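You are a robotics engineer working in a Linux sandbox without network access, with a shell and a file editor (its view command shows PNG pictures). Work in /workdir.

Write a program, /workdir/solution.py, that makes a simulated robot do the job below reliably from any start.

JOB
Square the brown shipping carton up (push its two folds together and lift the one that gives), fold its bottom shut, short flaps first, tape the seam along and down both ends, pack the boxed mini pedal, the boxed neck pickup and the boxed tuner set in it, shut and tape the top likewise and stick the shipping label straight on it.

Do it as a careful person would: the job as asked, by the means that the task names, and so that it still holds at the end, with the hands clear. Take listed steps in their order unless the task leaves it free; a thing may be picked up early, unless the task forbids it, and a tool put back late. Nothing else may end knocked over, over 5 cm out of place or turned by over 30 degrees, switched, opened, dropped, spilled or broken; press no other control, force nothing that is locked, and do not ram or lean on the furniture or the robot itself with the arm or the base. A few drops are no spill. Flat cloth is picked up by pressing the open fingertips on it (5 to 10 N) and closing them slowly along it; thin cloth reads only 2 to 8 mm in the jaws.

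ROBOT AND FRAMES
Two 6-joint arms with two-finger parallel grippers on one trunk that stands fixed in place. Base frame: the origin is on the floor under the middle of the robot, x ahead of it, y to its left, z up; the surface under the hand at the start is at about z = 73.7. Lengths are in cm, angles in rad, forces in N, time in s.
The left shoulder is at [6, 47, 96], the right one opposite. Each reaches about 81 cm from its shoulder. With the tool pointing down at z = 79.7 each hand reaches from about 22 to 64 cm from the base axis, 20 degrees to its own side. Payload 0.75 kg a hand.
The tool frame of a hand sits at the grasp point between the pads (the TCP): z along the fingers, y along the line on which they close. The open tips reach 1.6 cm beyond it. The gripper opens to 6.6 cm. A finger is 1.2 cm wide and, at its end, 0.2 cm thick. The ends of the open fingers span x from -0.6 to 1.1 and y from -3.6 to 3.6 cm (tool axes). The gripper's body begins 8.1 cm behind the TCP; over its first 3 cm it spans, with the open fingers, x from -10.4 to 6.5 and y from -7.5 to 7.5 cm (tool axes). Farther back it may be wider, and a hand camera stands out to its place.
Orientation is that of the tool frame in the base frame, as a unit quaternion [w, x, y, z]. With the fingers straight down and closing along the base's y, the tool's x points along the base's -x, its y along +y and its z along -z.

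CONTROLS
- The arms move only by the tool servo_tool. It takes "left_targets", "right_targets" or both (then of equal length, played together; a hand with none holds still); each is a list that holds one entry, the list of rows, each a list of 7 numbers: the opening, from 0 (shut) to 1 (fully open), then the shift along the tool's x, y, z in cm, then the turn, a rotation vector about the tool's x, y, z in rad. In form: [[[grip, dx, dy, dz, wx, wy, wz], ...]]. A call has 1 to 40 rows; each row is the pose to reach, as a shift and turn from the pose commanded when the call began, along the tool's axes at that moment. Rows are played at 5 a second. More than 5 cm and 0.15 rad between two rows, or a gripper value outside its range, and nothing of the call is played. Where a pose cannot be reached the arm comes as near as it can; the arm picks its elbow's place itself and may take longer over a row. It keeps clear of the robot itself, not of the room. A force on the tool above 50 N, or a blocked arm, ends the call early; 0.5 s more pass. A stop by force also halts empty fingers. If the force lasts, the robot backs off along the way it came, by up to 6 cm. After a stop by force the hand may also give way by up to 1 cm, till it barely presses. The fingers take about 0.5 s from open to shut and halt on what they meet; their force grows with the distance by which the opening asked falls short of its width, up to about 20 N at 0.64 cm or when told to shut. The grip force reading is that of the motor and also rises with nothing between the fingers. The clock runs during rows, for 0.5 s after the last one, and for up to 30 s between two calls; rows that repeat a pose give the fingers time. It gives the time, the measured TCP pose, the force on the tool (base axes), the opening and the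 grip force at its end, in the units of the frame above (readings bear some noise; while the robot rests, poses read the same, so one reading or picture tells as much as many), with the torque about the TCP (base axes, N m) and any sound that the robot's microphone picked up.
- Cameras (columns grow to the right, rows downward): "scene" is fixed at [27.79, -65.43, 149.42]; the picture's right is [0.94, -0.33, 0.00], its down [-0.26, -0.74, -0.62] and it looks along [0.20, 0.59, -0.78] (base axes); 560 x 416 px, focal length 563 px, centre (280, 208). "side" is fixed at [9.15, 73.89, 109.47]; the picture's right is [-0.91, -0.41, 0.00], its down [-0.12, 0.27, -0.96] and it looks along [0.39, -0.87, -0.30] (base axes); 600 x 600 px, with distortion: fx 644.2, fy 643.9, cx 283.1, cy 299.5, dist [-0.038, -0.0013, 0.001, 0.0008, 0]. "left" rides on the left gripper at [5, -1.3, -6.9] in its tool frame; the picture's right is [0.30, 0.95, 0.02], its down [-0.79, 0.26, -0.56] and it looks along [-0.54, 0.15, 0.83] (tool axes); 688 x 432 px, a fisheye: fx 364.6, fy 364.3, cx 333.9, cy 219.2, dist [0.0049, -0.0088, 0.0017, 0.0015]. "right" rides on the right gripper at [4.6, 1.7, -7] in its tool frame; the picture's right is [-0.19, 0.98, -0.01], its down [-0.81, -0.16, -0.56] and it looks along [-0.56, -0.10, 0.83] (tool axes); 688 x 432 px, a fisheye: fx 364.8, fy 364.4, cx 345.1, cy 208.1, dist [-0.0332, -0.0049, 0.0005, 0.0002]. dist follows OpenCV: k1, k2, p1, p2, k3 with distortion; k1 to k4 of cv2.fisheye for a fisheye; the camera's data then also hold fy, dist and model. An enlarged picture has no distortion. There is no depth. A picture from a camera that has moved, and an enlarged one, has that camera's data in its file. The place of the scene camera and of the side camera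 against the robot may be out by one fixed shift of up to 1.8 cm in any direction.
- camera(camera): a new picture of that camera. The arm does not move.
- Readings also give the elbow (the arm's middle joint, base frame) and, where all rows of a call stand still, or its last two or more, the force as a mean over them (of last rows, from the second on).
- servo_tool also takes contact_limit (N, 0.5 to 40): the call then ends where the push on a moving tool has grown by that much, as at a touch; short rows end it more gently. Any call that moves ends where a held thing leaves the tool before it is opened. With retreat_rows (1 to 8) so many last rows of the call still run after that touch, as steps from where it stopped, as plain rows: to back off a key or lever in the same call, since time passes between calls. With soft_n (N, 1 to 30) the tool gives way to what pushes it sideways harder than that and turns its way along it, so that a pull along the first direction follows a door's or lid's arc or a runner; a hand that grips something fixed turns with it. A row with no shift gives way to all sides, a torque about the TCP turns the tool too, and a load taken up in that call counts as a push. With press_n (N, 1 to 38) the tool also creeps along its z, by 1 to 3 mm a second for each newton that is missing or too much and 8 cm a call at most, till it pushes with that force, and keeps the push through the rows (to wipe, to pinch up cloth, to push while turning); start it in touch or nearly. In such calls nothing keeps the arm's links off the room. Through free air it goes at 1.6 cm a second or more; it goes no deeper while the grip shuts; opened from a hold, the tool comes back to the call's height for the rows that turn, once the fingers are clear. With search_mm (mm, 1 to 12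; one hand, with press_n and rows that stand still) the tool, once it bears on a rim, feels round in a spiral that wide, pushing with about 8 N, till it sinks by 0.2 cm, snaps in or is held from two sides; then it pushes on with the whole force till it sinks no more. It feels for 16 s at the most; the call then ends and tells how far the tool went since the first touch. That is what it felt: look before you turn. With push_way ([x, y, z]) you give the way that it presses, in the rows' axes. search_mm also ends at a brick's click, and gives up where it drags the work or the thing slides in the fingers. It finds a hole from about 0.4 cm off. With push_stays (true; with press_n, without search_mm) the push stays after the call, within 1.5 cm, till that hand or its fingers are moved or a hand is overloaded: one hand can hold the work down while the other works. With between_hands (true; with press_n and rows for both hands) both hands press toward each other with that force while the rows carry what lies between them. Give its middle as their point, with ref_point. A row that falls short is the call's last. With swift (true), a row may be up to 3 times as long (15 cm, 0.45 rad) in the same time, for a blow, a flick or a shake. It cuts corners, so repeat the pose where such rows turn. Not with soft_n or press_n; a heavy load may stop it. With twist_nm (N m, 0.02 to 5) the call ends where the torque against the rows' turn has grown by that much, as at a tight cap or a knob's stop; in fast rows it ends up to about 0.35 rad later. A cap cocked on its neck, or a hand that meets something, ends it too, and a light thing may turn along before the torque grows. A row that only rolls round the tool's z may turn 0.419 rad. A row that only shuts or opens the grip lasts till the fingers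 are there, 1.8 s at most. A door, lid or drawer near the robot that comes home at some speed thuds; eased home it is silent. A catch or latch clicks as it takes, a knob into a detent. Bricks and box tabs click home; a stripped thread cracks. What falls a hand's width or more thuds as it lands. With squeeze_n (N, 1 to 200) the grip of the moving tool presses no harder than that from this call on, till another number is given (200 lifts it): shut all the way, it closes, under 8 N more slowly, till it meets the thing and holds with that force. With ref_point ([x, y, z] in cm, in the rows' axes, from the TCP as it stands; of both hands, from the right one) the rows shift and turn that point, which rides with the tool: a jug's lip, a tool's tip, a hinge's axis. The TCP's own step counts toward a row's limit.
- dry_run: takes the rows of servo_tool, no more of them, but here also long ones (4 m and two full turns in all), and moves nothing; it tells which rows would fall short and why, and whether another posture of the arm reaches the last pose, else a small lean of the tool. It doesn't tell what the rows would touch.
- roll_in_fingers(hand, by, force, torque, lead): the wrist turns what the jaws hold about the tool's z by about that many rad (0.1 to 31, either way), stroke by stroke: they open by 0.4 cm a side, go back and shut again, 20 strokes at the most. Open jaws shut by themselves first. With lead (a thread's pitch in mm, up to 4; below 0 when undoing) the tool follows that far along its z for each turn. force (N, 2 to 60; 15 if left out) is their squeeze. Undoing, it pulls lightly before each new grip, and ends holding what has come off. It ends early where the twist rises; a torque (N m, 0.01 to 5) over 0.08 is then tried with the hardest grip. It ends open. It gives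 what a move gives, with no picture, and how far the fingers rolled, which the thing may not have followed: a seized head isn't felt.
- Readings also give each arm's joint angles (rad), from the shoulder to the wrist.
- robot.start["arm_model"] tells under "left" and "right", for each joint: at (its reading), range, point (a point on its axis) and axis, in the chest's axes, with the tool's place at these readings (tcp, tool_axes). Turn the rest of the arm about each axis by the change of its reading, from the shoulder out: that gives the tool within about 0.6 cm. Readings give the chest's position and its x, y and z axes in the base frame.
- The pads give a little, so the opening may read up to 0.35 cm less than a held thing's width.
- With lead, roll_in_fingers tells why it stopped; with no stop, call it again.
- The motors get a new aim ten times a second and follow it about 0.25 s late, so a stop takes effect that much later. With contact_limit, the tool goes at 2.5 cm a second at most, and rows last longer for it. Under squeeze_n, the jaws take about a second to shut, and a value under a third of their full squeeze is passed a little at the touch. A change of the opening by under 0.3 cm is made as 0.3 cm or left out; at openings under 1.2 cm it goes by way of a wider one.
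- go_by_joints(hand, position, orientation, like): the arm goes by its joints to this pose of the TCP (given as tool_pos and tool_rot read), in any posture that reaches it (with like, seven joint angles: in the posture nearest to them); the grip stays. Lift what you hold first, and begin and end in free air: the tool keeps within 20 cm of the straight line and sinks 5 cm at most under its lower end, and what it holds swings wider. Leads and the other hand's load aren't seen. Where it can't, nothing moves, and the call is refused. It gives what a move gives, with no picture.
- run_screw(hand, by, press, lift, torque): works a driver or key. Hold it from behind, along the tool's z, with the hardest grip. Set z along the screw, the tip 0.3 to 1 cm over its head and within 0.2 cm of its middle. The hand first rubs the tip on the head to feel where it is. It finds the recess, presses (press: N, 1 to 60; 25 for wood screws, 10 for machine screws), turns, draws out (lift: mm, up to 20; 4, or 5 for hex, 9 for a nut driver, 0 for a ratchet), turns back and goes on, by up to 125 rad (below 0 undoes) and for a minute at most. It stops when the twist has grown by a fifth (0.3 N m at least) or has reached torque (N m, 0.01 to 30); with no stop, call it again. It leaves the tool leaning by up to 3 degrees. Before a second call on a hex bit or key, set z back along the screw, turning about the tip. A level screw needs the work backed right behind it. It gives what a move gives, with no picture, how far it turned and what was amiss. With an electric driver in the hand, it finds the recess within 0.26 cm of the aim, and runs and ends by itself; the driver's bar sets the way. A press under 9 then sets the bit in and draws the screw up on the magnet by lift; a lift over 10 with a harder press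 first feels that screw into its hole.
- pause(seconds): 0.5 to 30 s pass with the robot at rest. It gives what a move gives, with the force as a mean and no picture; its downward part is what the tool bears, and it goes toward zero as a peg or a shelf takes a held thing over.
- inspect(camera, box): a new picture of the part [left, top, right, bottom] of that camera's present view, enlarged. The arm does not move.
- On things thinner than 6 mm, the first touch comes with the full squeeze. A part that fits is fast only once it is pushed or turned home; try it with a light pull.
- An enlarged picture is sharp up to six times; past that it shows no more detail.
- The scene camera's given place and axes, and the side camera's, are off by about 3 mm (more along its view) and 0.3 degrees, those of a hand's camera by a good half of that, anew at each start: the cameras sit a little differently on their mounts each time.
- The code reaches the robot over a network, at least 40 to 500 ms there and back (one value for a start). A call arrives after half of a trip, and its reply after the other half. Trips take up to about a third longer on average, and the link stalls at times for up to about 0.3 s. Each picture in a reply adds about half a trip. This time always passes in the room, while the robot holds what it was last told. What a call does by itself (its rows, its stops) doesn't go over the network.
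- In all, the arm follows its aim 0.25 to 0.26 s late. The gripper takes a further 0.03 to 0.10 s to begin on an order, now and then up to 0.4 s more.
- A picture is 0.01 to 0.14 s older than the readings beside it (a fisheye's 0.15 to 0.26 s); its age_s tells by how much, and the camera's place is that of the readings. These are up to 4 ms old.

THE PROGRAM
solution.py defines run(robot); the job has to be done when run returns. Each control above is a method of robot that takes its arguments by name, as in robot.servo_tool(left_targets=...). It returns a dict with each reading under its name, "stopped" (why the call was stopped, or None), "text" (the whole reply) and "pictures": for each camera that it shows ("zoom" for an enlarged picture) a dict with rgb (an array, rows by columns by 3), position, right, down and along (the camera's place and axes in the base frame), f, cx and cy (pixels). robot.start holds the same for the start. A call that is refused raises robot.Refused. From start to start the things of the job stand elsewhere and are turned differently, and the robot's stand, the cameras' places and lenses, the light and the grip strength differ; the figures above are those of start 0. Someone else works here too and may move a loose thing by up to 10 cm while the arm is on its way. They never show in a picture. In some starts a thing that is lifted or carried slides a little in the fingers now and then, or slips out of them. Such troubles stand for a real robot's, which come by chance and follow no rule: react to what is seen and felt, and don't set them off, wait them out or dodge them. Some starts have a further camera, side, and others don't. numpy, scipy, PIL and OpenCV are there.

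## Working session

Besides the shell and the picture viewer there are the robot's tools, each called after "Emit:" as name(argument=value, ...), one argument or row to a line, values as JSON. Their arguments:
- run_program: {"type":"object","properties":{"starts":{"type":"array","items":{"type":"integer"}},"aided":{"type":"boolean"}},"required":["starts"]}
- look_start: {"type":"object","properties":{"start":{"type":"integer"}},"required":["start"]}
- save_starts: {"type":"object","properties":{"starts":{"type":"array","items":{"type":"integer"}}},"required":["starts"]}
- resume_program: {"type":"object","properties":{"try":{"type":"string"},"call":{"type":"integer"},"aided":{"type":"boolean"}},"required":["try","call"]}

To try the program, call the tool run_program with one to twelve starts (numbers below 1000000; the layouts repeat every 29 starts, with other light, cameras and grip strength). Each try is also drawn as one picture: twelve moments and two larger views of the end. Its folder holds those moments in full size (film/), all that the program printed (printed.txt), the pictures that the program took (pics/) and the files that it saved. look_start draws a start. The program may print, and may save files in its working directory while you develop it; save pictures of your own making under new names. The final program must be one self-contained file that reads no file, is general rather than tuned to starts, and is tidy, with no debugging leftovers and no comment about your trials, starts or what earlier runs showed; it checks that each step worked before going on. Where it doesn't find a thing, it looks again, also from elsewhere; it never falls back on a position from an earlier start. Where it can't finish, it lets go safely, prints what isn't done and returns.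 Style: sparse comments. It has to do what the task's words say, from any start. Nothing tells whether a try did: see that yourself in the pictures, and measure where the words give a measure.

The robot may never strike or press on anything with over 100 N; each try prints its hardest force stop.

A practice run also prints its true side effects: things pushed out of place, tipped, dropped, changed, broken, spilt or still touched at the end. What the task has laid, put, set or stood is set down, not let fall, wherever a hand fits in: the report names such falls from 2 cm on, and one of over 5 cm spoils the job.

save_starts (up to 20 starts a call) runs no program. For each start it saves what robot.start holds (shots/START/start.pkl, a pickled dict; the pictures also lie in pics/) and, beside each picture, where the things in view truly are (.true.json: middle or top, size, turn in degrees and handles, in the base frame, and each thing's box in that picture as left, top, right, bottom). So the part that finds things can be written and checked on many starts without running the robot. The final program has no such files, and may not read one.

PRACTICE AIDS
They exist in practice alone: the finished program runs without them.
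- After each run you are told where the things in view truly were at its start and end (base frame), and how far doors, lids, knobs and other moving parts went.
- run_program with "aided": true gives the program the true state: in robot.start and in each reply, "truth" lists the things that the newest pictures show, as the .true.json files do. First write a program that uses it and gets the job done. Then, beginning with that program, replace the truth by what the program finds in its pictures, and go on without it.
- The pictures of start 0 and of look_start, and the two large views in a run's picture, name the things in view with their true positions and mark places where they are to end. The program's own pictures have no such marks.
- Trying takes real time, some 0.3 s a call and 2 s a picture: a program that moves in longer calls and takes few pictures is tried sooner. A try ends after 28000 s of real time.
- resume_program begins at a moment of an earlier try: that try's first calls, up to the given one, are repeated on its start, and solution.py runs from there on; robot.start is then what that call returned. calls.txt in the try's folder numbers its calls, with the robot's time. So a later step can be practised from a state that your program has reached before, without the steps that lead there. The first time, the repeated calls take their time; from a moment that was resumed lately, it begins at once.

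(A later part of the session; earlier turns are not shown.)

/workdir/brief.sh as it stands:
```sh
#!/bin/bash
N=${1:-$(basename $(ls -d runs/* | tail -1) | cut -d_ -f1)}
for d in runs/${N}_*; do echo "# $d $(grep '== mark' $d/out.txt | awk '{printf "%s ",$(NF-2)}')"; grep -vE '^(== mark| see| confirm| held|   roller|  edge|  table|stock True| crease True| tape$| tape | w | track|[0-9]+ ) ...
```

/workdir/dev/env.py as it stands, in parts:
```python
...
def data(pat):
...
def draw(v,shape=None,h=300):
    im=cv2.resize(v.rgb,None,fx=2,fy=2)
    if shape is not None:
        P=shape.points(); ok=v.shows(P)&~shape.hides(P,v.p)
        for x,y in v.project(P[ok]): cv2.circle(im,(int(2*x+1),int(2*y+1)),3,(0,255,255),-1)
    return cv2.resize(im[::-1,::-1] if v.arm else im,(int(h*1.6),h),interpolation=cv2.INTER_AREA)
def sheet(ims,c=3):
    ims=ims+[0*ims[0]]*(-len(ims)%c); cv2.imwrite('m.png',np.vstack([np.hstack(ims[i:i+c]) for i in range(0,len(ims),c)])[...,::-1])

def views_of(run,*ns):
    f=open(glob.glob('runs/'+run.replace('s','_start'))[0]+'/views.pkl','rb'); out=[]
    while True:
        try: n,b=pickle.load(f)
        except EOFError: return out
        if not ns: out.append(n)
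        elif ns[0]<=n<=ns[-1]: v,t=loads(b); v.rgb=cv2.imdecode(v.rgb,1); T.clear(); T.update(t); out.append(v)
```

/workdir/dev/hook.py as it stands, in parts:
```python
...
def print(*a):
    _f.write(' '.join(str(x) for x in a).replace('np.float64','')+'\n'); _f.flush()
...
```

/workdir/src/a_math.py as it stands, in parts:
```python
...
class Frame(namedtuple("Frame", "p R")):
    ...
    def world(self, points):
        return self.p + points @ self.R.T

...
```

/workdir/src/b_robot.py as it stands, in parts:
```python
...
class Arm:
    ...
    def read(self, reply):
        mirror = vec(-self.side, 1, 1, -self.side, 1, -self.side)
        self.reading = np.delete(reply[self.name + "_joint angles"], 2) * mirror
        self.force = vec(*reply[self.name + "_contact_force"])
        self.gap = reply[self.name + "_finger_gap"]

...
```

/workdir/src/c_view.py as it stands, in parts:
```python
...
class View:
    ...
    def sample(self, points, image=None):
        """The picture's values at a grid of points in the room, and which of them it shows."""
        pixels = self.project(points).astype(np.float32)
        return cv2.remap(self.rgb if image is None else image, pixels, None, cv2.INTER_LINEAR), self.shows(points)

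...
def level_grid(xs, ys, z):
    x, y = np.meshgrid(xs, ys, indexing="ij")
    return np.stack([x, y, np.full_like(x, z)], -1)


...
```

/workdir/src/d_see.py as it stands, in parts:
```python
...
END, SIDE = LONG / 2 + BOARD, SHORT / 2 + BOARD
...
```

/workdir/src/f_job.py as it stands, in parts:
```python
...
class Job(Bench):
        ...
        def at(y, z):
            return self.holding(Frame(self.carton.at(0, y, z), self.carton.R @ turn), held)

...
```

Emit:
run_program(
  starts=[0,1,2,4,5,6,19],
  aided=true,
)

```text
start 0: the program ran to its end; ended at 544 s after 270 calls; force stops 0; side effects: none; picture: runs/107_start0/film.png
truly, at the start (base frame, cm): brown shipping carton middle [40.6, -9.1, 73.9], turned -88.0 degrees; boxed mini pedal middle [27.8, 24.4, 75.8], turned -79.0 degrees; brown shipping carton inside top [36.1, -9.2, 82.6], turned -88.0 degrees; boxed neck pickup middle [37.1, 18.2, 75.5], turned -86.0 degrees; boxed tuner set middle [45.3, 23.0, 75.6], turned -74.0 degrees; shipping label middle [54.8, 27.2, 81.2], turned -87.0 degrees; brown shipping carton left bottom flap middle [31.5, -5.8, 74.6], turned to 0.0 degrees (shut 90.0, open 0.0); power plug middle [43.6, 30.7, 74.2], turned -105.0 degrees; brown shipping carton left wall middle [40.5, -5.6, 74.6], turned to 2.0 degrees (shut 90.0, open 0.0); brown shipping carton front bottom flap middle [31.2, -9.4, 73.9], turned to 0.0 degrees (shut 90.0, open 0.0); label feeder middle [57.4, 27.3, 77.5], turned -87.0 degrees; power lead middle [35.0, 37.4, 74.0]; brown shipping carton left top flap middle [49.4, -5.3, 74.6], turned to 0.0 degrees (shut 90.0, open 0.0); brown shipping carton front top flap middle [49.9, -8.8, 73.9], turned to 0.0 degrees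 (shut 90.0, open 0.0); power plug middle [45.9, 42.8, 74.2], turned -71.0 degrees; brown shipping carton back bottom flap middle [31.7, -26.3, 74.9], turned to 0.0 degrees (shut 90.0, open 0.0)
truly, at the end (base frame, cm): brown shipping carton middle [37.0, -15.8, 87.4], turned -19.0 degrees; boxed mini pedal middle [27.8, 24.4, 75.8], turned -79.0 degrees; brown shipping carton inside top [39.8, -7.6, 91.8], turned -19.0 degrees; boxed neck pickup middle [41.7, 24.3, 75.5], turned -52.0 degrees; boxed tuner set middle [45.6, 38.0, 75.6], turned -169.0 degrees; shipping label middle [54.8, 27.2, 81.2], turned -87.0 degrees; brown shipping carton back bottom flap middle [41.9, -3.7, 92.4], turned to 90.3 degrees (shut 90.0, open 0.0); brown shipping carton front bottom flap middle [38.4, -11.7, 92.4], turned to 90.2 degrees (shut 90.0, open 0.0); brown shipping carton left bottom flap middle [32.7, -5.3, 92.0], turned to 90.0 degrees (shut 90.0, open 0.0); brown shipping carton back wall middle [43.3, 0.4, 87.4], turned to 92.3 degrees (shut 90.0, open 0.0); brown shipping carton right bottom flap middle [47.6, -10.1, 92.0], turned to 90.0 degrees (shut 90.0, open 0.0); brown shipping carton left wall middle [28.6, -3.8, 87.4], turned to 87.7 degrees (shut 90.0, open 0.0); brown shipping carton right wall middle [51.7, -11.7, 87.4], turned to 87.7 degrees (shut 90.0, open 0.0); brown shipping carton back top flap middle [43.2, 0.3, 78.0], turned to 1.5 degrees (shut 90.0, open 0.0); brown shipping carton front top flap middle [37.0, -15.8, 78.0], turned to 0.3 degrees (shut 90.0, open 0.0); brown shipping carton left top flap middle [28.6, -3.8, 78.4], turned to -0.0 degrees (shut 90.0, open 0.0)
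truly, parts that move: brown shipping carton left bottom flap turns from 90 (shut) to 0 (open) degrees: 0 at the start, 0 to 148 on the way, 90 at the end; brown shipping carton left wall turns from 90 (shut) to 0 (open) degrees: 2 at the start, 2 to 135 on the way, 87.7 at the end; brown shipping carton front bottom flap turns from 90 (shut) to 0 (open) degrees: 0 at the start, -0.3 to 90.3 on the way, 90.2 at the end; brown shipping carton left top flap turns from 90 (shut) to 0 (open) degrees: 0 at the start, 0 to 0 on the way, -0 at the end; brown shipping carton front top flap turns from 90 (shut) to 0 (open) degrees: 0 at the start, -3.3 to 1.7 on the way, 0.3 at the end; brown shipping carton back bottom flap turns from 90 (shut) to 0 (open) degrees: 0 at the start, 0 to 90.3 on the way, 90.3 at the end; brown shipping carton right bottom flap turns from 90 (shut) to 0 (open) degrees: -0 at the start, -0 to 147.9 on the way, 90 at the end; brown shipping carton back wall turns from 90 (shut) to 0 (open) degrees: 178 at the start, 45 to 178 on the way, 92.3 at the end

start 1: the program ran to its end; ended at 1268 s after 556 calls; force stops 0; side effects: none; picture: runs/107_start1/film.png
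truly, at the start (base frame, cm): boxed mini pedal middle [36.4, 24.5, 75.8], turned 64.0 degrees; brown shipping carton inside top [42.6, -8.6, 82.6], turned -94.0 degrees; boxed neck pickup middle [46.5, 20.7, 75.5], turned -5.0 degrees; boxed tuner set middle [43.4, 9.6, 75.6], turned -107.0 degrees; shipping label middle [65.6, 14.4, 81.3], turned -94.0 degrees; brown shipping carton back bottom flap middle [36.6, -25.2, 74.9], turned to 0.0 degrees (shut 90.0, open 0.0); brown shipping carton front bottom flap middle [37.7, -8.3, 73.9], turned to 0.0 degrees (shut 90.0, open 0.0); brown shipping carton back wall middle [45.9, -25.9, 74.9], turned to 178.0 degrees (shut 90.0, open 0.0); brown shipping carton right bottom flap middle [36.7, -28.8, 74.2], turned to -0.0 degrees (shut 90.0, open 0.0); brown shipping carton left bottom flap middle [38.3, -4.8, 74.6], turned to 0.0 degrees (shut 90.0, open 0.0); brown shipping carton right wall middle [45.7, -29.4, 74.2], turned to 2.0 degrees (shut 90.0, open 0.0); brown shipping carton left wall middle [47.3, -5.4, 74.6], turned to 2.0 degrees (shut 90.0, open 0.0); brown shipping carton back top flap middle [55.3, -26.5, 74.9], turned to 0.0 degrees (shut 90.0, open 0.0); brown shipping carton front top flap middle [56.4, -9.5, 73.9], turned to 0.0 degrees (shut 90.0, open 0.0); brown shipping carton right top flap middle [54.7, -30.0, 74.2], turned to -0.0 degrees (shut 90.0, open 0.0); brown shipping carton left top flap middle [56.3, -6.0, 74.6], turned to 0.0 degrees (shut 90.0, open 0.0)
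truly, at the end (base frame, cm): brown shipping carton middle [38.3, -14.4, 79.0], turned 151.0 degrees; boxed mini pedal middle [43.9, -4.2, 76.2], turned -119.0 degrees; brown shipping carton inside top [42.4, -6.8, 74.5], turned 151.0 degrees; boxed neck pickup middle [39.3, -11.8, 76.3], turned 151.0 degrees; boxed tuner set middle [43.4, -4.8, 80.2], turned 61.0 degrees; shipping label middle [44.0, -3.0, 84.2], turned -119.0 degrees; power lead middle [38.8, 34.9, 74.0]; brown shipping carton front top flap middle [40.3, -10.6, 84.0], turned to 90.2 degrees (shut 90.0, open 0.0); power plug middle [47.6, 35.8, 74.3], turned -112.0 degrees; patch lead middle [39.4, 49.7, 74.1]; power plug middle [49.7, 32.9, 74.3], turned -84.0 degrees; patch plug middle [48.5, 42.9, 74.4], turned -112.0 degrees; brown shipping carton left top flap middle [49.0, -10.6, 83.7], turned to 90.0 degrees (shut 90.0, open 0.0); brown shipping carton right top flap middle [35.3, -2.7, 83.7], turned to 90.0 degrees (shut 90.0, open 0.0); red tape gun middle [48.7, -52.9, 76.6], turned -8.0 degrees; brown shipping carton back top flap middle [44.0, -2.7, 84.0], turned to 90.3 degrees (shut 90.0, open 0.0)
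truly, parts that move: brown shipping carton back bottom flap turns from 90 (shut) to 0 (open) degrees: 0 at the start, 0 to 90.3 on the way, 90 at the end; brown shipping carton front bottom flap turns from 90 (shut) to 0 (open) degrees: 0 at the start, -1.4 to 90.1 on the way, 90 at the end; brown shipping carton back wall turns from 90 (shut) to 0 (open) degrees: 178 at the start, 45 to 178 on the way, 92.2 at the end; brown shipping carton right bottom flap turns from 90 (shut) to 0 (open) degrees: -0 at the start, -0.1 to 149.4 on the way, 89.7 at the end; brown shipping carton left bottom flap turns from 90 (shut) to 0 (open) degrees: 0 at the start, 0 to 149.8 on the way, 89.7 at the end; brown shipping carton right wall turns from 90 (shut) to 0 (open) degrees: 2 at the start, 2 to 135 on the way, 87.8 at the end; brown shipping carton left wall turns from 90 (shut) to 0 (open) degrees: 2 at the start, 2 to 135 on the way, 87.8 at the end; brown shipping carton back top flap turns from 90 (shut) to 0 (open) degrees: 0 at the start, -0.8 to 90.3 on the way, 90.3 at the end

start 2: the program ran to its end; ended at 1002 s after 501 calls; force stops 0; side effects: none; picture: runs/107_start2/film.png
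truly, at the start (base frame, cm): brown shipping carton middle [42.6, -10.9, 73.9], turned -100.0 degrees; boxed mini pedal middle [33.5, 19.7, 75.9], turned -99.0 degrees; brown shipping carton inside top [38.2, -10.1, 82.6], turned -100.0 degrees; boxed neck pickup middle [50.5, 23.7, 75.6], turned 85.0 degrees; boxed tuner set middle [41.8, 20.6, 75.7], turned 70.0 degrees; shipping label middle [61.8, 20.1, 81.3], turned -74.0 degrees; brown shipping carton left bottom flap middle [34.3, -5.8, 74.6], turned to 0.0 degrees (shut 90.0, open 0.0); brown shipping carton front bottom flap middle [33.3, -9.2, 73.9], turned to 0.0 degrees (shut 90.0, open 0.0); brown shipping carton left wall middle [43.2, -7.4, 74.6], turned to 2.0 degrees (shut 90.0, open 0.0); brown shipping carton back bottom flap middle [30.3, -25.9, 74.9], turned to 0.0 degrees (shut 90.0, open 0.0); brown shipping carton right bottom flap middle [30.0, -29.4, 74.2], turned to -0.0 degrees (shut 90.0, open 0.0); brown shipping carton back wall middle [39.5, -27.6, 74.9], turned to 178.0 degrees (shut 90.0, open 0.0); brown shipping carton left top flap middle [52.0, -9.1, 74.6], turned to 0.0 degrees (shut 90.0, open 0.0); brown shipping carton front top flap middle [51.8, -12.6, 73.9], turned to 0.0 degrees (shut 90.0, open 0.0); power lead middle [42.6, 35.1, 74.0]; brown shipping carton right wall middle [38.9, -31.1, 74.2], turned to 2.0 degrees (shut 90.0, open 0.0)
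truly, at the end (base frame, cm): brown shipping carton middle [38.1, -14.0, 79.0], turned 152.0 degrees; boxed mini pedal middle [43.5, -3.7, 76.2], turned 63.0 degrees; brown shipping carton inside top [42.2, -6.3, 74.5], turned 152.0 degrees; boxed neck pickup middle [39.0, -11.3, 76.3], turned 152.0 degrees; boxed tuner set middle [42.9, -4.2, 80.2], turned -118.0 degrees; shipping label middle [44.0, -2.4, 84.3], turned -121.0 degrees; brown shipping carton front top flap middle [40.2, -10.2, 84.1], turned to 90.2 degrees (shut 90.0, open 0.0); power lead middle [42.6, 35.1, 74.0]; patch lead middle [38.3, 46.3, 74.1]; patch plug middle [48.6, 42.1, 74.4], turned -96.0 degrees; brown shipping carton left top flap middle [48.8, -10.0, 83.7], turned to 90.0 degrees (shut 90.0, open 0.0); power plug middle [52.3, 32.9, 74.3], turned -71.0 degrees; brown shipping carton right top flap middle [35.0, -2.4, 83.7], turned to 90.0 degrees (shut 90.0, open 0.0); power plug middle [52.9, 37.2, 74.3], turned -97.0 degrees; red tape gun middle [49.3, -50.1, 76.7], turned 2.0 degrees; brown shipping carton back top flap middle [43.7, -2.2, 84.0], turned to 90.3 degrees (shut 90.0, open 0.0)
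truly, parts that move: brown shipping carton left bottom flap turns from 90 (shut) to 0 (open) degrees: 0 at the start, 0 to 148.3 on the way, 89.7 at the end; brown shipping carton front bottom flap turns from 90 (shut) to 0 (open) degrees: 0 at the start, 0 to 90.3 on the way, 90 at the end; brown shipping carton left wall turns from 90 (shut) to 0 (open) degrees: 2 at the start, 2 to 135 on the way, 87.8 at the end; brown shipping carton back bottom flap turns from 90 (shut) to 0 (open) degrees: 0 at the start, 0 to 90.3 on the way, 90 at the end; brown shipping carton right bottom flap turns from 90 (shut) to 0 (open) degrees: -0 at the start, -0 to 148.3 on the way, 89.7 at the end; brown shipping carton back wall turns from 90 (shut) to 0 (open) degrees: 178 at the start, 45 to 178 on the way, 92.2 at the end; brown shipping carton left top flap turns from 90 (shut) to 0 (open) degrees: 0 at the start, 0 to 149.1 on the way, 90 at the end; brown shipping carton front top flap turns from 90 (shut) to 0 (open) degrees: 0 at the start, -2.8 to 90.3 on the way, 90.2 at the end

start 4: the program ran to its end; ended at 1231 s after 572 calls; force stops 0; side effects: none; picture: runs/107_start4/film.png
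truly, at the start (base frame, cm): brown shipping carton middle [40.8, -17.7, 73.3], turned -92.0 degrees; boxed mini pedal middle [40.5, 7.2, 75.2], turned 84.0 degrees; brown shipping carton inside top [36.3, -17.6, 82.0], turned -92.0 degrees; boxed neck pickup middle [48.1, 7.7, 74.9], turned 80.0 degrees; boxed tuner set middle [31.6, 3.6, 75.0], turned -103.0 degrees; shipping label middle [59.3, 8.2, 80.6], turned -78.0 degrees; brown shipping carton left wall middle [40.9, -14.2, 74.0], turned to 2.0 degrees (shut 90.0, open 0.0); brown shipping carton left bottom flap middle [31.9, -13.9, 74.0], turned to 0.0 degrees (shut 90.0, open 0.0); brown shipping carton front bottom flap middle [31.4, -17.4, 73.3], turned to 0.0 degrees (shut 90.0, open 0.0); brown shipping carton back wall middle [40.1, -34.7, 74.3], turned to 178.0 degrees (shut 90.0, open 0.0); brown shipping carton back bottom flap middle [30.7, -34.3, 74.3], turned to 0.0 degrees (shut 90.0, open 0.0); power lead middle [42.1, 26.2, 73.4]; brown shipping carton left top flap middle [49.9, -14.6, 74.0], turned to 0.0 degrees (shut 90.0, open 0.0); brown shipping carton front top flap middle [50.1, -18.1, 73.3], turned to 0.0 degrees (shut 90.0, open 0.0); brown shipping carton right wall middle [40.0, -38.2, 73.6], turned to 2.0 degrees (shut 90.0, open 0.0); brown shipping carton right bottom flap middle [31.0, -37.9, 73.6], turned to -0.0 degrees (shut 90.0, open 0.0)
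truly, at the end (base frame, cm): brown shipping carton middle [38.4, -14.2, 78.3], turned 155.0 degrees; boxed mini pedal middle [43.3, -3.5, 75.6], turned -115.0 degrees; brown shipping carton inside top [42.1, -6.4, 73.9], turned 155.0 degrees; boxed neck pickup middle [39.6, -11.7, 75.6], turned 155.0 degrees; boxed tuner set middle [42.8, -4.2, 79.6], turned 65.0 degrees; shipping label middle [43.5, -2.6, 83.6], turned -115.0 degrees; brown shipping carton front top flap middle [40.3, -10.3, 83.4], turned to 90.0 degrees (shut 90.0, open 0.0); power lead middle [42.1, 26.2, 73.4]; patch lead middle [39.0, 45.8, 73.5]; patch plug middle [47.0, 39.2, 73.8], turned -117.0 degrees; brown shipping carton left top flap middle [48.9, -9.7, 83.0], turned to 90.0 degrees (shut 90.0, open 0.0); patch plug middle [49.5, 44.0, 73.8], turned -113.0 degrees; power plug middle [46.7, 46.8, 73.7], turned -91.0 degrees; power plug middle [51.6, 32.2, 73.7], turned -79.0 degrees; brown shipping carton right top flap middle [34.7, -2.8, 83.0], turned to 90.0 degrees (shut 90.0, open 0.0); power plug middle [52.3, 25.9, 73.7], turned -68.0 degrees
truly, parts that move: brown shipping carton left wall turns from 90 (shut) to 0 (open) degrees: 2 at the start, 2 to 135 on the way, 87.8 at the end; brown shipping carton left bottom flap turns from 90 (shut) to 0 (open) degrees: 0 at the start, 0 to 149.1 on the way, 89.7 at the end; brown shipping carton front bottom flap turns from 90 (shut) to 0 (open) degrees: 0 at the start, -0.9 to 90.3 on the way, 90 at the end; brown shipping carton back wall turns from 90 (shut) to 0 (open) degrees: 178 at the start, 45 to 178 on the way, 92.2 at the end; brown shipping carton back bottom flap turns from 90 (shut) to 0 (open) degrees: 0 at the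 start, 0 to 90.3 on the way, 90 at the end; brown shipping carton left top flap turns from 90 (shut) to 0 (open) degrees: 0 at the start, 0 to 149.7 on the way, 90 at the end; brown shipping carton front top flap turns from 90 (shut) to 0 (open) degrees: 0 at the start, -1.1 to 90.1 on the way, 90 at the end; brown shipping carton right wall turns from 90 (shut) to 0 (open) degrees: 2 at the start, 2 to 135 on the way, 87.8 at the end

start 5: the program ran to its end; ended at 1237 s after 589 calls; force stops 0; side effects: none; picture: runs/107_start5/film.png
truly, at the start (base frame, cm): brown shipping carton middle [44.2, -4.5, 73.7], turned -84.0 degrees; boxed mini pedal middle [27.8, 12.7, 75.6], turned 100.0 degrees; brown shipping carton inside top [39.8, -5.0, 82.3], turned -84.0 degrees; boxed neck pickup middle [36.8, 19.0, 75.3], turned -87.0 degrees; boxed tuner set middle [44.1, 14.5, 75.4], turned -96.0 degrees; shipping label middle [58.5, 21.7, 81.0], turned -84.0 degrees; brown shipping carton front bottom flap middle [34.9, -5.5, 73.7], turned to 0.0 degrees (shut 90.0, open 0.0); brown shipping carton left bottom flap middle [34.9, -2.0, 74.3], turned to 0.0 degrees (shut 90.0, open 0.0); brown shipping carton back bottom flap middle [36.7, -22.4, 74.6], turned to 0.0 degrees (shut 90.0, open 0.0); brown shipping carton left wall middle [43.8, -1.0, 74.3], turned to 2.0 degrees (shut 90.0, open 0.0); brown shipping carton back wall middle [46.1, -21.4, 74.6], turned to 178.0 degrees (shut 90.0, open 0.0); brown shipping carton right bottom flap middle [37.5, -25.9, 74.0], turned to -0.0 degrees (shut 90.0, open 0.0); brown shipping carton right wall middle [46.4, -24.9, 74.0], turned to 2.0 degrees (shut 90.0, open 0.0); power lead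 middle [34.4, 37.5, 74.1]; brown shipping carton left top flap middle [52.8, 0.0, 74.3], turned to 0.0 degrees (shut 90.0, open 0.0); brown shipping carton front top flap middle [53.5, -3.5, 73.7], turned to 0.0 degrees (shut 90.0, open 0.0)
truly, at the end (base frame, cm): brown shipping carton middle [38.2, -13.1, 78.7], turned 155.0 degrees; boxed mini pedal middle [42.7, -2.6, 75.9], turned 66.0 degrees; brown shipping carton inside top [41.8, -5.2, 74.3], turned 155.0 degrees; boxed neck pickup middle [38.9, -10.4, 76.0], turned -25.0 degrees; boxed tuner set middle [42.5, -3.2, 79.9], turned 65.0 degrees; shipping label middle [43.1, -1.1, 84.0], turned -117.0 degrees; power lead middle [34.4, 37.5, 74.1]; brown shipping carton front top flap middle [40.0, -9.2, 83.8], turned to 90.2 degrees (shut 90.0, open 0.0); brown shipping carton left top flap middle [48.6, -8.5, 83.4], turned to 90.0 degrees (shut 90.0, open 0.0); brown shipping carton right top flap middle [34.4, -1.7, 83.4], turned to 90.0 degrees (shut 90.0, open 0.0); red tape gun middle [52.7, -45.8, 76.4], turned 30.0 degrees; brown shipping carton front bottom flap middle [40.0, -9.2, 73.7], turned to 90.0 degrees (shut 90.0, open 0.0); brown shipping carton back top flap middle [43.0, -1.0, 83.8], turned to 90.3 degrees (shut 90.0, open 0.0); power plug middle [39.5, 60.2, 74.0], turned -84.0 degrees; brown shipping carton left wall middle [52.6, -10.2, 78.7], turned to 87.8 degrees (shut 90.0, open 0.0); brown shipping carton right wall middle [30.4, 0.0, 78.7], turned to 87.8 degrees (shut 90.0, open 0.0)
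truly, parts that move: brown shipping carton front bottom flap turns from 90 (shut) to 0 (open) degrees: 0 at the start, -1 to 90.3 on the way, 90 at the end; brown shipping carton left bottom flap turns from 90 (shut) to 0 (open) degrees: 0 at the start, 0 to 150.1 on the way, 89.7 at the end; brown shipping carton back bottom flap turns from 90 (shut) to 0 (open) degrees: 0 at the start, 0 to 90.3 on the way, 90 at the end; brown shipping carton left wall turns from 90 (shut) to 0 (open) degrees: 2 at the start, 2 to 135 on the way, 87.8 at the end; brown shipping carton back wall turns from 90 (shut) to 0 (open) degrees: 178 at the start, 45 to 178 on the way, 92.2 at the end; brown shipping carton right bottom flap turns from 90 (shut) to 0 (open) degrees: -0 at the start, -0 to 148.2 on the way, 89.7 at the end; brown shipping carton right wall turns from 90 (shut) to 0 (open) degrees: 2 at the start, 2 to 135 on the way, 87.8 at the end; brown shipping carton left top flap turns from 90 (shut) to 0 (open) degrees: 0 at the start, 0 to 149.5 on the way, 90 at the end

start 6: the program ran to its end; ended at 1113 s after 534 calls; force stops 0; side effects: none; picture: runs/107_start6/film.png
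truly, at the start (base frame, cm): brown shipping carton middle [43.5, -14.8, 73.3], turned -95.0 degrees; boxed mini pedal middle [52.1, 8.9, 75.2], turned -95.0 degrees; brown shipping carton inside top [39.0, -14.5, 81.9], turned -95.0 degrees; boxed neck pickup middle [43.3, 10.1, 74.9], turned -87.0 degrees; boxed tuner set middle [34.6, 19.1, 75.0], turned 65.0 degrees; shipping label middle [62.4, 8.2, 80.6], turned -95.0 degrees; brown shipping carton left bottom flap middle [34.8, -10.6, 74.0], turned to 0.0 degrees (shut 90.0, open 0.0); brown shipping carton front bottom flap middle [34.1, -14.1, 73.3], turned to 0.0 degrees (shut 90.0, open 0.0); brown shipping carton left wall middle [43.8, -11.3, 74.0], turned to 2.0 degrees (shut 90.0, open 0.0); brown shipping carton back bottom flap middle [32.7, -31.0, 74.3], turned to 0.0 degrees (shut 90.0, open 0.0); brown shipping carton back wall middle [42.1, -31.7, 74.3], turned to 178.0 degrees (shut 90.0, open 0.0); brown shipping carton right bottom flap middle [32.8, -34.5, 73.6], turned to -0.0 degrees (shut 90.0, open 0.0); brown shipping carton left top flap middle [52.7, -12.0, 74.0], turned to 0.0 degrees (shut 90.0, open 0.0); brown shipping carton front top flap middle [52.8, -15.6, 73.3], turned to 0.0 degrees (shut 90.0, open 0.0); brown shipping carton right wall middle [41.8, -35.3, 73.6], turned to 2.0 degrees (shut 90.0, open 0.0); brown shipping carton back top flap middle [51.4, -32.5, 74.3], turned to 0.0 degrees (shut 90.0, open 0.0)
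truly, at the end (base frame, cm): brown shipping carton middle [37.8, -13.8, 78.3], turned 151.0 degrees; boxed mini pedal middle [43.0, -3.5, 75.5], turned 62.0 degrees; brown shipping carton inside top [41.9, -6.2, 73.9], turned 151.0 degrees; boxed neck pickup middle [38.9, -11.2, 75.6], turned -29.0 degrees; boxed tuner set middle [42.6, -4.0, 79.5], turned -118.0 degrees; shipping label middle [43.6, -2.2, 83.6], turned -122.0 degrees; power lead middle [39.3, 28.9, 73.4]; patch lead middle [40.4, 38.8, 73.5]; brown shipping carton front top flap middle [39.8, -10.0, 83.4], turned to 90.2 degrees (shut 90.0, open 0.0); brown shipping carton left top flap middle [48.5, -9.9, 83.0], turned to 90.0 degrees (shut 90.0, open 0.0); power plug middle [49.6, 29.0, 73.6], turned -91.0 degrees; patch plug middle [45.8, 49.0, 73.8], turned -45.0 degrees; power plug middle [49.0, 26.8, 73.6], turned -94.0 degrees; patch plug middle [52.1, 36.9, 73.8], turned -83.0 degrees; brown shipping carton right top flap middle [34.8, -2.1, 83.0], turned to 90.0 degrees (shut 90.0, open 0.0); red tape gun middle [42.6, -57.3, 76.0], turned 22.0 degrees
truly, parts that move: brown shipping carton left bottom flap turns from 90 (shut) to 0 (open) degrees: 0 at the start, 0 to 149.1 on the way, 89.7 at the end; brown shipping carton front bottom flap turns from 90 (shut) to 0 (open) degrees: 0 at the start, -0.4 to 90.3 on the way, 90 at the end; brown shipping carton left wall turns from 90 (shut) to 0 (open) degrees: 2 at the start, 2 to 135 on the way, 87.8 at the end; brown shipping carton back bottom flap turns from 90 (shut) to 0 (open) degrees: 0 at the start, 0 to 90.3 on the way, 90 at the end; brown shipping carton back wall turns from 90 (shut) to 0 (open) degrees: 178 at the start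, 45 to 178 on the way, 92.2 at the end; brown shipping carton right bottom flap turns from 90 (shut) to 0 (open) degrees: -0 at the start, -0 to 148.5 on the way, 89.7 at the end; brown shipping carton left top flap turns from 90 (shut) to 0 (open) degrees: 0 at the start, 0 to 149.2 on the way, 90 at the end; brown shipping carton front top flap turns from 90 (shut) to 0 (open) degrees: 0 at the start, -3.5 to 90.3 on the way, 90.2 at the end

start 19: the program ran to its end; ended at 1345 s after 697 calls; force stops 0; side effects: none; picture: runs/107_start19/film.png
truly, at the start (base frame, cm): brown shipping carton middle [45.7, -3.4, 73.9], turned -83.0 degrees; boxed mini pedal middle [49.0, 23.1, 75.8], turned 107.0 degrees; brown shipping carton inside top [41.3, -3.9, 82.5], turned -83.0 degrees; boxed neck pickup middle [38.2, 17.3, 75.5], turned 72.0 degrees; boxed tuner set middle [62.6, 8.5, 75.6], turned -95.0 degrees; shipping label middle [59.7, 23.0, 81.2], turned -83.0 degrees; power plug middle [42.9, 38.5, 74.2], turned -83.0 degrees; power lead middle [32.5, 39.8, 73.9]; power plug middle [42.3, 43.6, 74.2], turned -83.0 degrees; brown shipping carton back bottom flap middle [38.4, -21.4, 74.8], turned to 0.0 degrees (shut 90.0, open 0.0); brown shipping carton front bottom flap middle [36.4, -4.5, 73.9], turned to 0.0 degrees (shut 90.0, open 0.0); label feeder middle [62.3, 23.3, 77.4], turned -83.0 degrees; brown shipping carton left bottom flap middle [36.4, -1.0, 74.5], turned to 0.0 degrees (shut 90.0, open 0.0); patch plug middle [39.8, 47.6, 74.4], turned -106.0 degrees; brown shipping carton right bottom flap middle [39.2, -24.8, 74.2], turned to -0.0 degrees (shut 90.0, open 0.0); brown shipping carton back wall middle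 [47.8, -20.3, 74.8], turned to 178.0 degrees (shut 90.0, open 0.0)
truly, at the end (base frame, cm): brown shipping carton middle [37.9, -14.4, 78.9], turned 151.0 degrees; boxed mini pedal middle [43.3, -4.2, 76.1], turned -119.0 degrees; brown shipping carton inside top [42.1, -6.8, 74.5], turned 151.0 degrees; boxed neck pickup middle [38.8, -11.7, 76.2], turned -29.0 degrees; boxed tuner set middle [43.3, -4.6, 80.1], turned 60.0 degrees; shipping label middle [59.7, 23.0, 81.2], turned -83.0 degrees; brown shipping carton right top flap middle [35.1, -2.7, 83.6], turned to 90.0 degrees (shut 90.0, open 0.0); brown shipping carton right wall middle [31.2, -0.7, 78.9], turned to 87.8 degrees (shut 90.0, open 0.0); brown shipping carton left wall middle [52.5, -12.6, 78.9], turned to 87.8 degrees (shut 90.0, open 0.0); brown shipping carton left top flap middle [48.6, -10.7, 83.6], turned to 90.0 degrees (shut 90.0, open 0.0); red tape gun middle [56.2, -45.5, 76.6], turned 31.0 degrees; brown shipping carton back top flap middle [43.7, -2.7, 84.0], turned to 90.3 degrees (shut 90.0, open 0.0); brown shipping carton left bottom flap middle [48.6, -10.7, 74.2], turned to 89.7 degrees (shut 90.0, open 0.0); brown shipping carton right bottom flap middle [35.1, -2.7, 74.2], turned to 89.7 degrees (shut 90.0, open 0.0); brown shipping carton front top flap middle [40.0, -10.6, 84.0], turned to 90.3 degrees (shut 90.0, open 0.0); brown shipping carton back wall middle [45.8, 1.1, 78.9], turned to 92.2 degrees (shut 90.0, open 0.0)
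truly, parts that move: brown shipping carton back bottom flap turns from 90 (shut) to 0 (open) degrees: 0 at the start, 0 to 90.3 on the way, 90 at the end; brown shipping carton front bottom flap turns from 90 (shut) to 0 (open) degrees: 0 at the start, -1.1 to 90.3 on the way, 90 at the end; brown shipping carton left bottom flap turns from 90 (shut) to 0 (open) degrees: 0 at the start, 0 to 149.7 on the way, 89.7 at the end; brown shipping carton right bottom flap turns from 90 (shut) to 0 (open) degrees: -0 at the start, -0 to 148.2 on the way, 89.7 at the end; brown shipping carton back wall turns from 90 (shut) to 0 (open) degrees: 178 at the start, 45 to 178 on the way, 92.2 at the end; brown shipping carton right wall turns from 90 (shut) to 0 (open) degrees: 2 at the start, 2 to 135 on the way, 87.8 at the end; brown shipping carton left wall turns from 90 (shut) to 0 (open) degrees: 2 at the start, 2 to 135 on the way, 87.8 at the end; brown shipping carton back top flap turns from 90 (shut) to 0 (open) degrees: 0 at the start, -1.1 to 90.3 on the way, 90.3 at the end
```

```bash
cd /workdir; ./brief.sh
```

```text
# runs/107_start0 27 56 104 181 
or arm, goal in goals.items()}
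                        ^^^^^^^^^^^^^^^^^^^^^^^^^^^^^^^
  File "solution.py", line 910, in <genexpr>
    heights = {arm: max(self.safe_height(arm, Frame(*arm.pose(arm.between(arm.aim, goal, u, True))))
                                                              ~~~~~~~~~~~^^^^^^^^^^^^^^^^^^^^^^^^
  File "solution.py", line 1859, in between
    assert d<7
           ^^^
AssertionError

# runs/107_start1 27 41 93 144 224 249 385 445 523 555 
 taped True [0.6] [(4.2), (6.2)]
Setback: the neck pickup is not where it was
   at 271 [0.12] l lag=[ 0.1 -0.  -0. ] F=[ 2. -1.  5.] r lag=[ 0.1 -0.1  0.1] F=[8. 1. 5.] [6.6, 6.6]
  CLIP 290 left 0.9 [-0.61  0.96  0.31 -0.06  1.96  2.55]
('mini', [-28.0, -1.7, 2.0], -25, 0) ('neck', [-0.1, -5.4, 2.5], 0, 0) ('tune', [-32.8, 17.0, 1.8], 11, 0)
('mini', [0.3, 3.0, 2.4], 0, 0) ('neck', [-0.1, -5.9, 2.5], 0, 0) ('tune', [-32.7, 17.1, 1.8], 11, 0)
('mini', [0.3, 3.0, 2.4], 0, 0) ('neck', [-0.1, -5.9, 2.5], 0, 0) ('tune', [0.1, 2.2, 6.4], 1, 0)
('mini', [0.3, 3.0, 2.4], 0, 0) ('neck', [-0.1, -5.9, 2.5], 0, 0) ('tune', [0.1, 2.2, 6.4], 1, 0)
  CLIP 475 left 1.8 [-0.59  1.22  0.53 -1.13  1.18  1.57]
 taped True [0.51] [(7.0), (7.0)]
 labelled [0.5]
label [-0.17  4.07 10.4 ] -0.3
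# runs/107_start19 27 56 109 160 239 264 395 447 
 taped True [0.56] [(6.0), (6.3)]
('mini', [-28.2, 6.5, 2.2], -39, 0) ('neck', [-0.1, -5.3, 2.6], 0, 0) ('tune', [-11.0, 24.2, 2.0], -5, 0)
('mini', [-0.0, 2.8, 2.5], 1, 0) ('neck', [-0.2, -5.9, 2.6], 0, 0) ('tune', [-10.7, 24.1, 2.0], -5, 0)
  CLIP 363 left 1.1 [-0.65  0.95  0.31  0.03  1.66  0.99]
('mini', [0.1, 2.8, 2.5], 1, 0) ('neck', [-0.1, -5.9, 2.6], 0, 0) ('tune', [0.3, 2.5, 6.5], -1, 0)
('mini', [0.1, 2.8, 2.5], 1, 0) ('neck', [-0.1, -5.9, 2.6], 0, 0) ('tune', [0.3, 2.5, 6.5], -1, 0)
 taped False [0.65] [(7.0), (2.3), (7.0), (2.4), (7.0), (2.3)]
 taped False [0.63] [(7.0), (2.4), (7.0), (2.5), (7.0), (2.3)]
 taped False [0.63] [(7.0), (2.4), (7.0), (2.5), (7.0), (2.3)]
"solution.py", line 1986, in go
    for k,(name,f) in list(enumerate(j.steps()))[k0:last+1]: f(); j.k=k+1; mark(j,name)
                                                             ~^^
  File "solution.py", line 1751, in seal
    self.achieve(run_strip, self.taped)
    ~~~~~~~~~~~~^^^^^^^^^^^^^^^^^^^^^^^
  File "solution.py", line 1084, in achieve
    raise Failed(reason)
<run_path>.Failed: it did not come out right

# runs/107_start2 27 27 76 128 208 233 340 391 469 500 
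 taped True [0.64] [(5.1), (6.0)]
('mini', [-22.8, -5.2, 2.2], -9, 0) ('neck', [-0.3, -4.9, 2.6], -1, 0) ('tune', [-23.5, 3.1, 2.0], -20, 0)
('mini', [0.3, 3.0, 2.5], 0, 0) ('neck', [-0.2, -5.9, 2.6], 0, 0) ('tune', [-23.3, 3.3, 2.0], -21, 0)
('mini', [0.3, 3.0, 2.5], 0, 0) ('neck', [-0.2, -5.9, 2.6], 0, 0) ('tune', [-0.1, 2.3, 6.5], -1, 0)
('mini', [0.3, 3.0, 2.5], 0, 0) ('neck', [-0.2, -5.9, 2.6], 0, 0) ('tune', [-0.1, 2.3, 6.5], -1, 0)
 taped True [0.61] [(7.0), (7.0)]
 labelled [0.47]
label [ 0.08  4.34 10.56] -3.2
# runs/107_start4 27 71 149 199 278 303 410 460 538 571 
 taped True [0.65] [(5.9), (6.1)]
('mini', [-35.2, -1.4, 2.1], 23, 0) ('neck', [0.1, -4.9, 2.5], -4, 0) ('tune', [-23.3, -5.5, 1.9], -14, 0)
('mini', [0.2, 3.1, 2.5], 0, 0) ('neck', [0.4, -5.9, 2.5], 0, 0) ('tune', [-23.0, -5.0, 1.9], -14, 0)
('mini', [0.2, 3.1, 2.5], 0, 0) ('neck', [0.4, -5.9, 2.5], 0, 0) ('tune', [0.1, 2.3, 6.5], 1, 0)
('mini', [0.2, 3.1, 2.5], 0, 0) ('neck', [0.4, -5.9, 2.5], 0, 0) ('tune', [0.1, 2.3, 6.5], 1, 0)
 taped True [0.66] [(7.0), (7.0)]
 labelled [0.52]
label [ 0.03  3.98 10.5 ] -0.2
# runs/107_start5 27 56 108 185 266 291 428 479 556 588 
 taped True [0.64] [(5.7), (6.0)]
Setback: the neck pickup is not where it was
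   at 313 [0.07] l lag=[ 0.1 -0.1  0.1] F=[1. 0. 5.] r lag=[ 0.2 -0.1 -0. ] F=[7. 2. 5.] [6.59, 6.59]
('mini', [-38.8, 10.9, 2.2], -26, 0) ('neck', [-0.2, -4.5, 2.6], 1, 0) ('tune', [-29.4, 5.6, 2.0], 14, 0)
('mini', [0.0, 2.8, 2.5], 0, 0) ('neck', [-0.1, -5.9, 2.6], 0, 0) ('tune', [-29.0, 5.8, 2.0], 13, 0)
  STOP 392 5 (left hand): the held thing left the tool; the commanded pose is now
Setback: a thing slipped out of the fingers
   at 394 [] l lag=[-0.  0. -0.] F=[ 2.  0. -1.] r lag=[0. 0. 0.] F=[ 1. -0. -1.] [0.0, 6.59]
('mini', [0.0, 2.8, 2.5], 0, 0) ('neck', [-0.1, -5.9, 2.6], 0, 0) ('tune', [0.1, 2.1, 6.5], 0, 0)
('mini', [0.0, 2.8, 2.5], 0, 0) ('neck', [-0.1, -5.9, 2.6], 0, 0) ('tune', [0.1, 2.1, 6.5], 0, 0)
 taped True [0.64] [(7.0), (7.0)]
 labelled [0.52]
label [-0.22  4.3  10.59] -2.3
# runs/107_start6 27 56 107 158 238 263 370 422 500 533 
 taped True [0.53] [(5.5), (6.2)]
('mini', [-24.5, 9.3, 2.4], -2, 0) ('neck', [-0.1, -4.5, 2.8], -1, 0) ('tune', [-21.8, -3.2, 2.2], -25, 0)
('mini', [-0.0, 2.9, 2.8], 0, 0) ('neck', [0.1, -5.9, 2.8], 0, 0) ('tune', [-21.5, -2.8, 2.2], -26, 0)
('mini', [-0.0, 2.9, 2.8], 0, 0) ('neck', [0.1, -5.9, 2.8], 0, 0) ('tune', [-0.1, 2.3, 6.8], 1, 0)
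('mini', [-0.0, 2.9, 2.8], 0, 0) ('neck', [0.1, -5.9, 2.8], 0, 0) ('tune', [-0.1, 2.3, 6.8], 1, 0)
 taped True [0.6] [(7.0), (7.0)]
 labelled [0.59]
label [-0.11  4.27 10.75] -3.3
```

```bash
cd /workdir && for s in 1 2 4 5 6; do tail -8 runs/107_start$s/out.txt | grep -E 'held|confirm|unmoved|^label' | tr '\n' ' '; echo; done; grep -h unmoved runs/107*/out.txt | awk '{printf "%s/%s ",$5,$4}'; echo; grep -A7 'folding the top' runs/107_start19/out.txt | cut -c1-150; grep ' tape ' runs/107_start19/out.txt; python3 - <<'E'
exec(open('dev/env.py').read())
ims=[]
for n,d in list(data('107_start19/*ends'))[:2]+list(data('107_start1/*ends'))[:1]:
    for v,x in zip(d['views'],(END,-END)):
        c=d['prior']['carton']; e=Frame(c.at(x,0,d['prior']['posture'].rim),c.R)
        grid=level_grid(np.arange(2,-10,-.04),np.arange(-9.6,9.6,.04),0.)[...,::-1]
        ims.append(cv2.resize(v.sample(e.world(grid))[0],(400,250)))
ns=views_of('107s0')[-4:]; print(ns)
for v in views_of('107s0',ns[0],ns[-1]): ims.append(draw(v,None,250))
n,d=list(data('107_start19/*ends'))[1]; ims+=[draw(v,None,250) for v in d['views']]
sheet(ims,4)
E
```

```text
 confirm [0.4] [-0.1  0.1  0.2] -0.5  see unmoved True 0.4 0.36  held [0.5] [-0.1 -0.1 -0.2] [-0.04 -0.    0.02] label [-0.17  4.07 10.4 ] -0.3 
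 confirm [0.35] [0.1 0.1 0.2] -0.3  see unmoved True 0.36 0.34  held [0.44] [-0.1 -0.2 -0.1] [-0.04  0.03  0.01] label [ 0.08  4.34 10.56] -3.2 
 confirm [0.4] [-0.  -0.1  0.1] 0.4  see unmoved True 0.36 0.32  held [0.45] [-0.1 -0.1  0.2] [-0.02 -0.01 -0.02] label [ 0.03  3.98 10.5 ] -0.2 
 confirm [0.42] [-0.1 -0.1  0.1] -0.1  see unmoved True 0.39 0.36  held [0.49] [-0.3  0.1 -0.4] [-0.04  0.03  0.03] label [-0.22  4.3  10.59] -2.3 
 confirm [0.4] [-0.1  0.2  0.1] 0.3  see unmoved True 0.29 0.27  held [0.5] [-0.2  0.  -0.3] [-0.04  0.01  0.  ] label [-0.11  4.27 10.75] -3.3 
0.36/0.4 0.4/0.41 0.29/0.31 0.26/0.28 0.28/0.28 0.46/0.5 0.36/0.4 0.4/0.4 0.17/0.17 0.17/0.17 0.23/0.31 0.47/0.48 0.39/0.38 0.39/0.39 0.24/0.27 0.18/0.19 0.16/0.16 0.16/0.17 0.45/0.47 0.34/0.36 0.37/0.39 0.32/0.29 0.31/0.3 0.28/0.27 0.45/0.46 0.32/0.36 0.38/0.39 0.23/0.23 0.23/0.23 0.22/0.22 0.48/0.46 0.36/0.39 0.34/0.34 0.33/0.32 0.32/0.34 0.32/0.31 0.46/0.44 0.27/0.29 
== mark folding the top shut 447 t 847.2
 see gun 449 [0.41, 0.26] [-0.  0. -0.] 0.3
 confirm [0.32] [0.  0.2 0.1] -1.4
 held [0.39] [-0.1  0.1 -0.6] [ 0.03 -0.03 -0.04]
   roller err [0.23 0.07 0.28]
 see unmoved True 0.48 0.47
 track [0.51] [-0.1  0. ]
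 held [0.26] [0.1 0.9 0.3] [ 0.   -0.01 -0.1 ]
 tape 0.0 -0.1r 0.1 -0.0r 0.0 0.0r 0.1r -0.1r -0.2r 0.0r 0.3 0.2 0.2r 0.0r -0.2 -0.0 -0.1 0.1r -0.0r 0.0r 0.1 -0.1S 0.0
 tape -0.0 -0.0r 0.0r 0.0r -0.0 -0.1r -0.1r 0.1r -0.1r -0.1r 0.2 0.2 0.1r -0.3r 0.1 0.2 0.1 0.1r 0.0 -0.1 -0.2S 0.3
 tape -0.0 -0.3r 0.1r -0.1r 0.3 -0.3 0.1r 0.1r -0.3r 0.1r 0.3 0.1 0.1r -0.5 0.4 0.0 0.0 0.1r -0.1 0.1 -0.3S 0.2
 tape 0.1 -0.3r -0.0r 0.1r 0.2 -0.3r 0.2r 0.2r -0.3r -0.2r 0.3 0.3 -0.1S -0.3 0.3 -0.0 0.2 0.1r -0.0 0.2 -0.3S 0.1
[266, 267, 269, 270]
```

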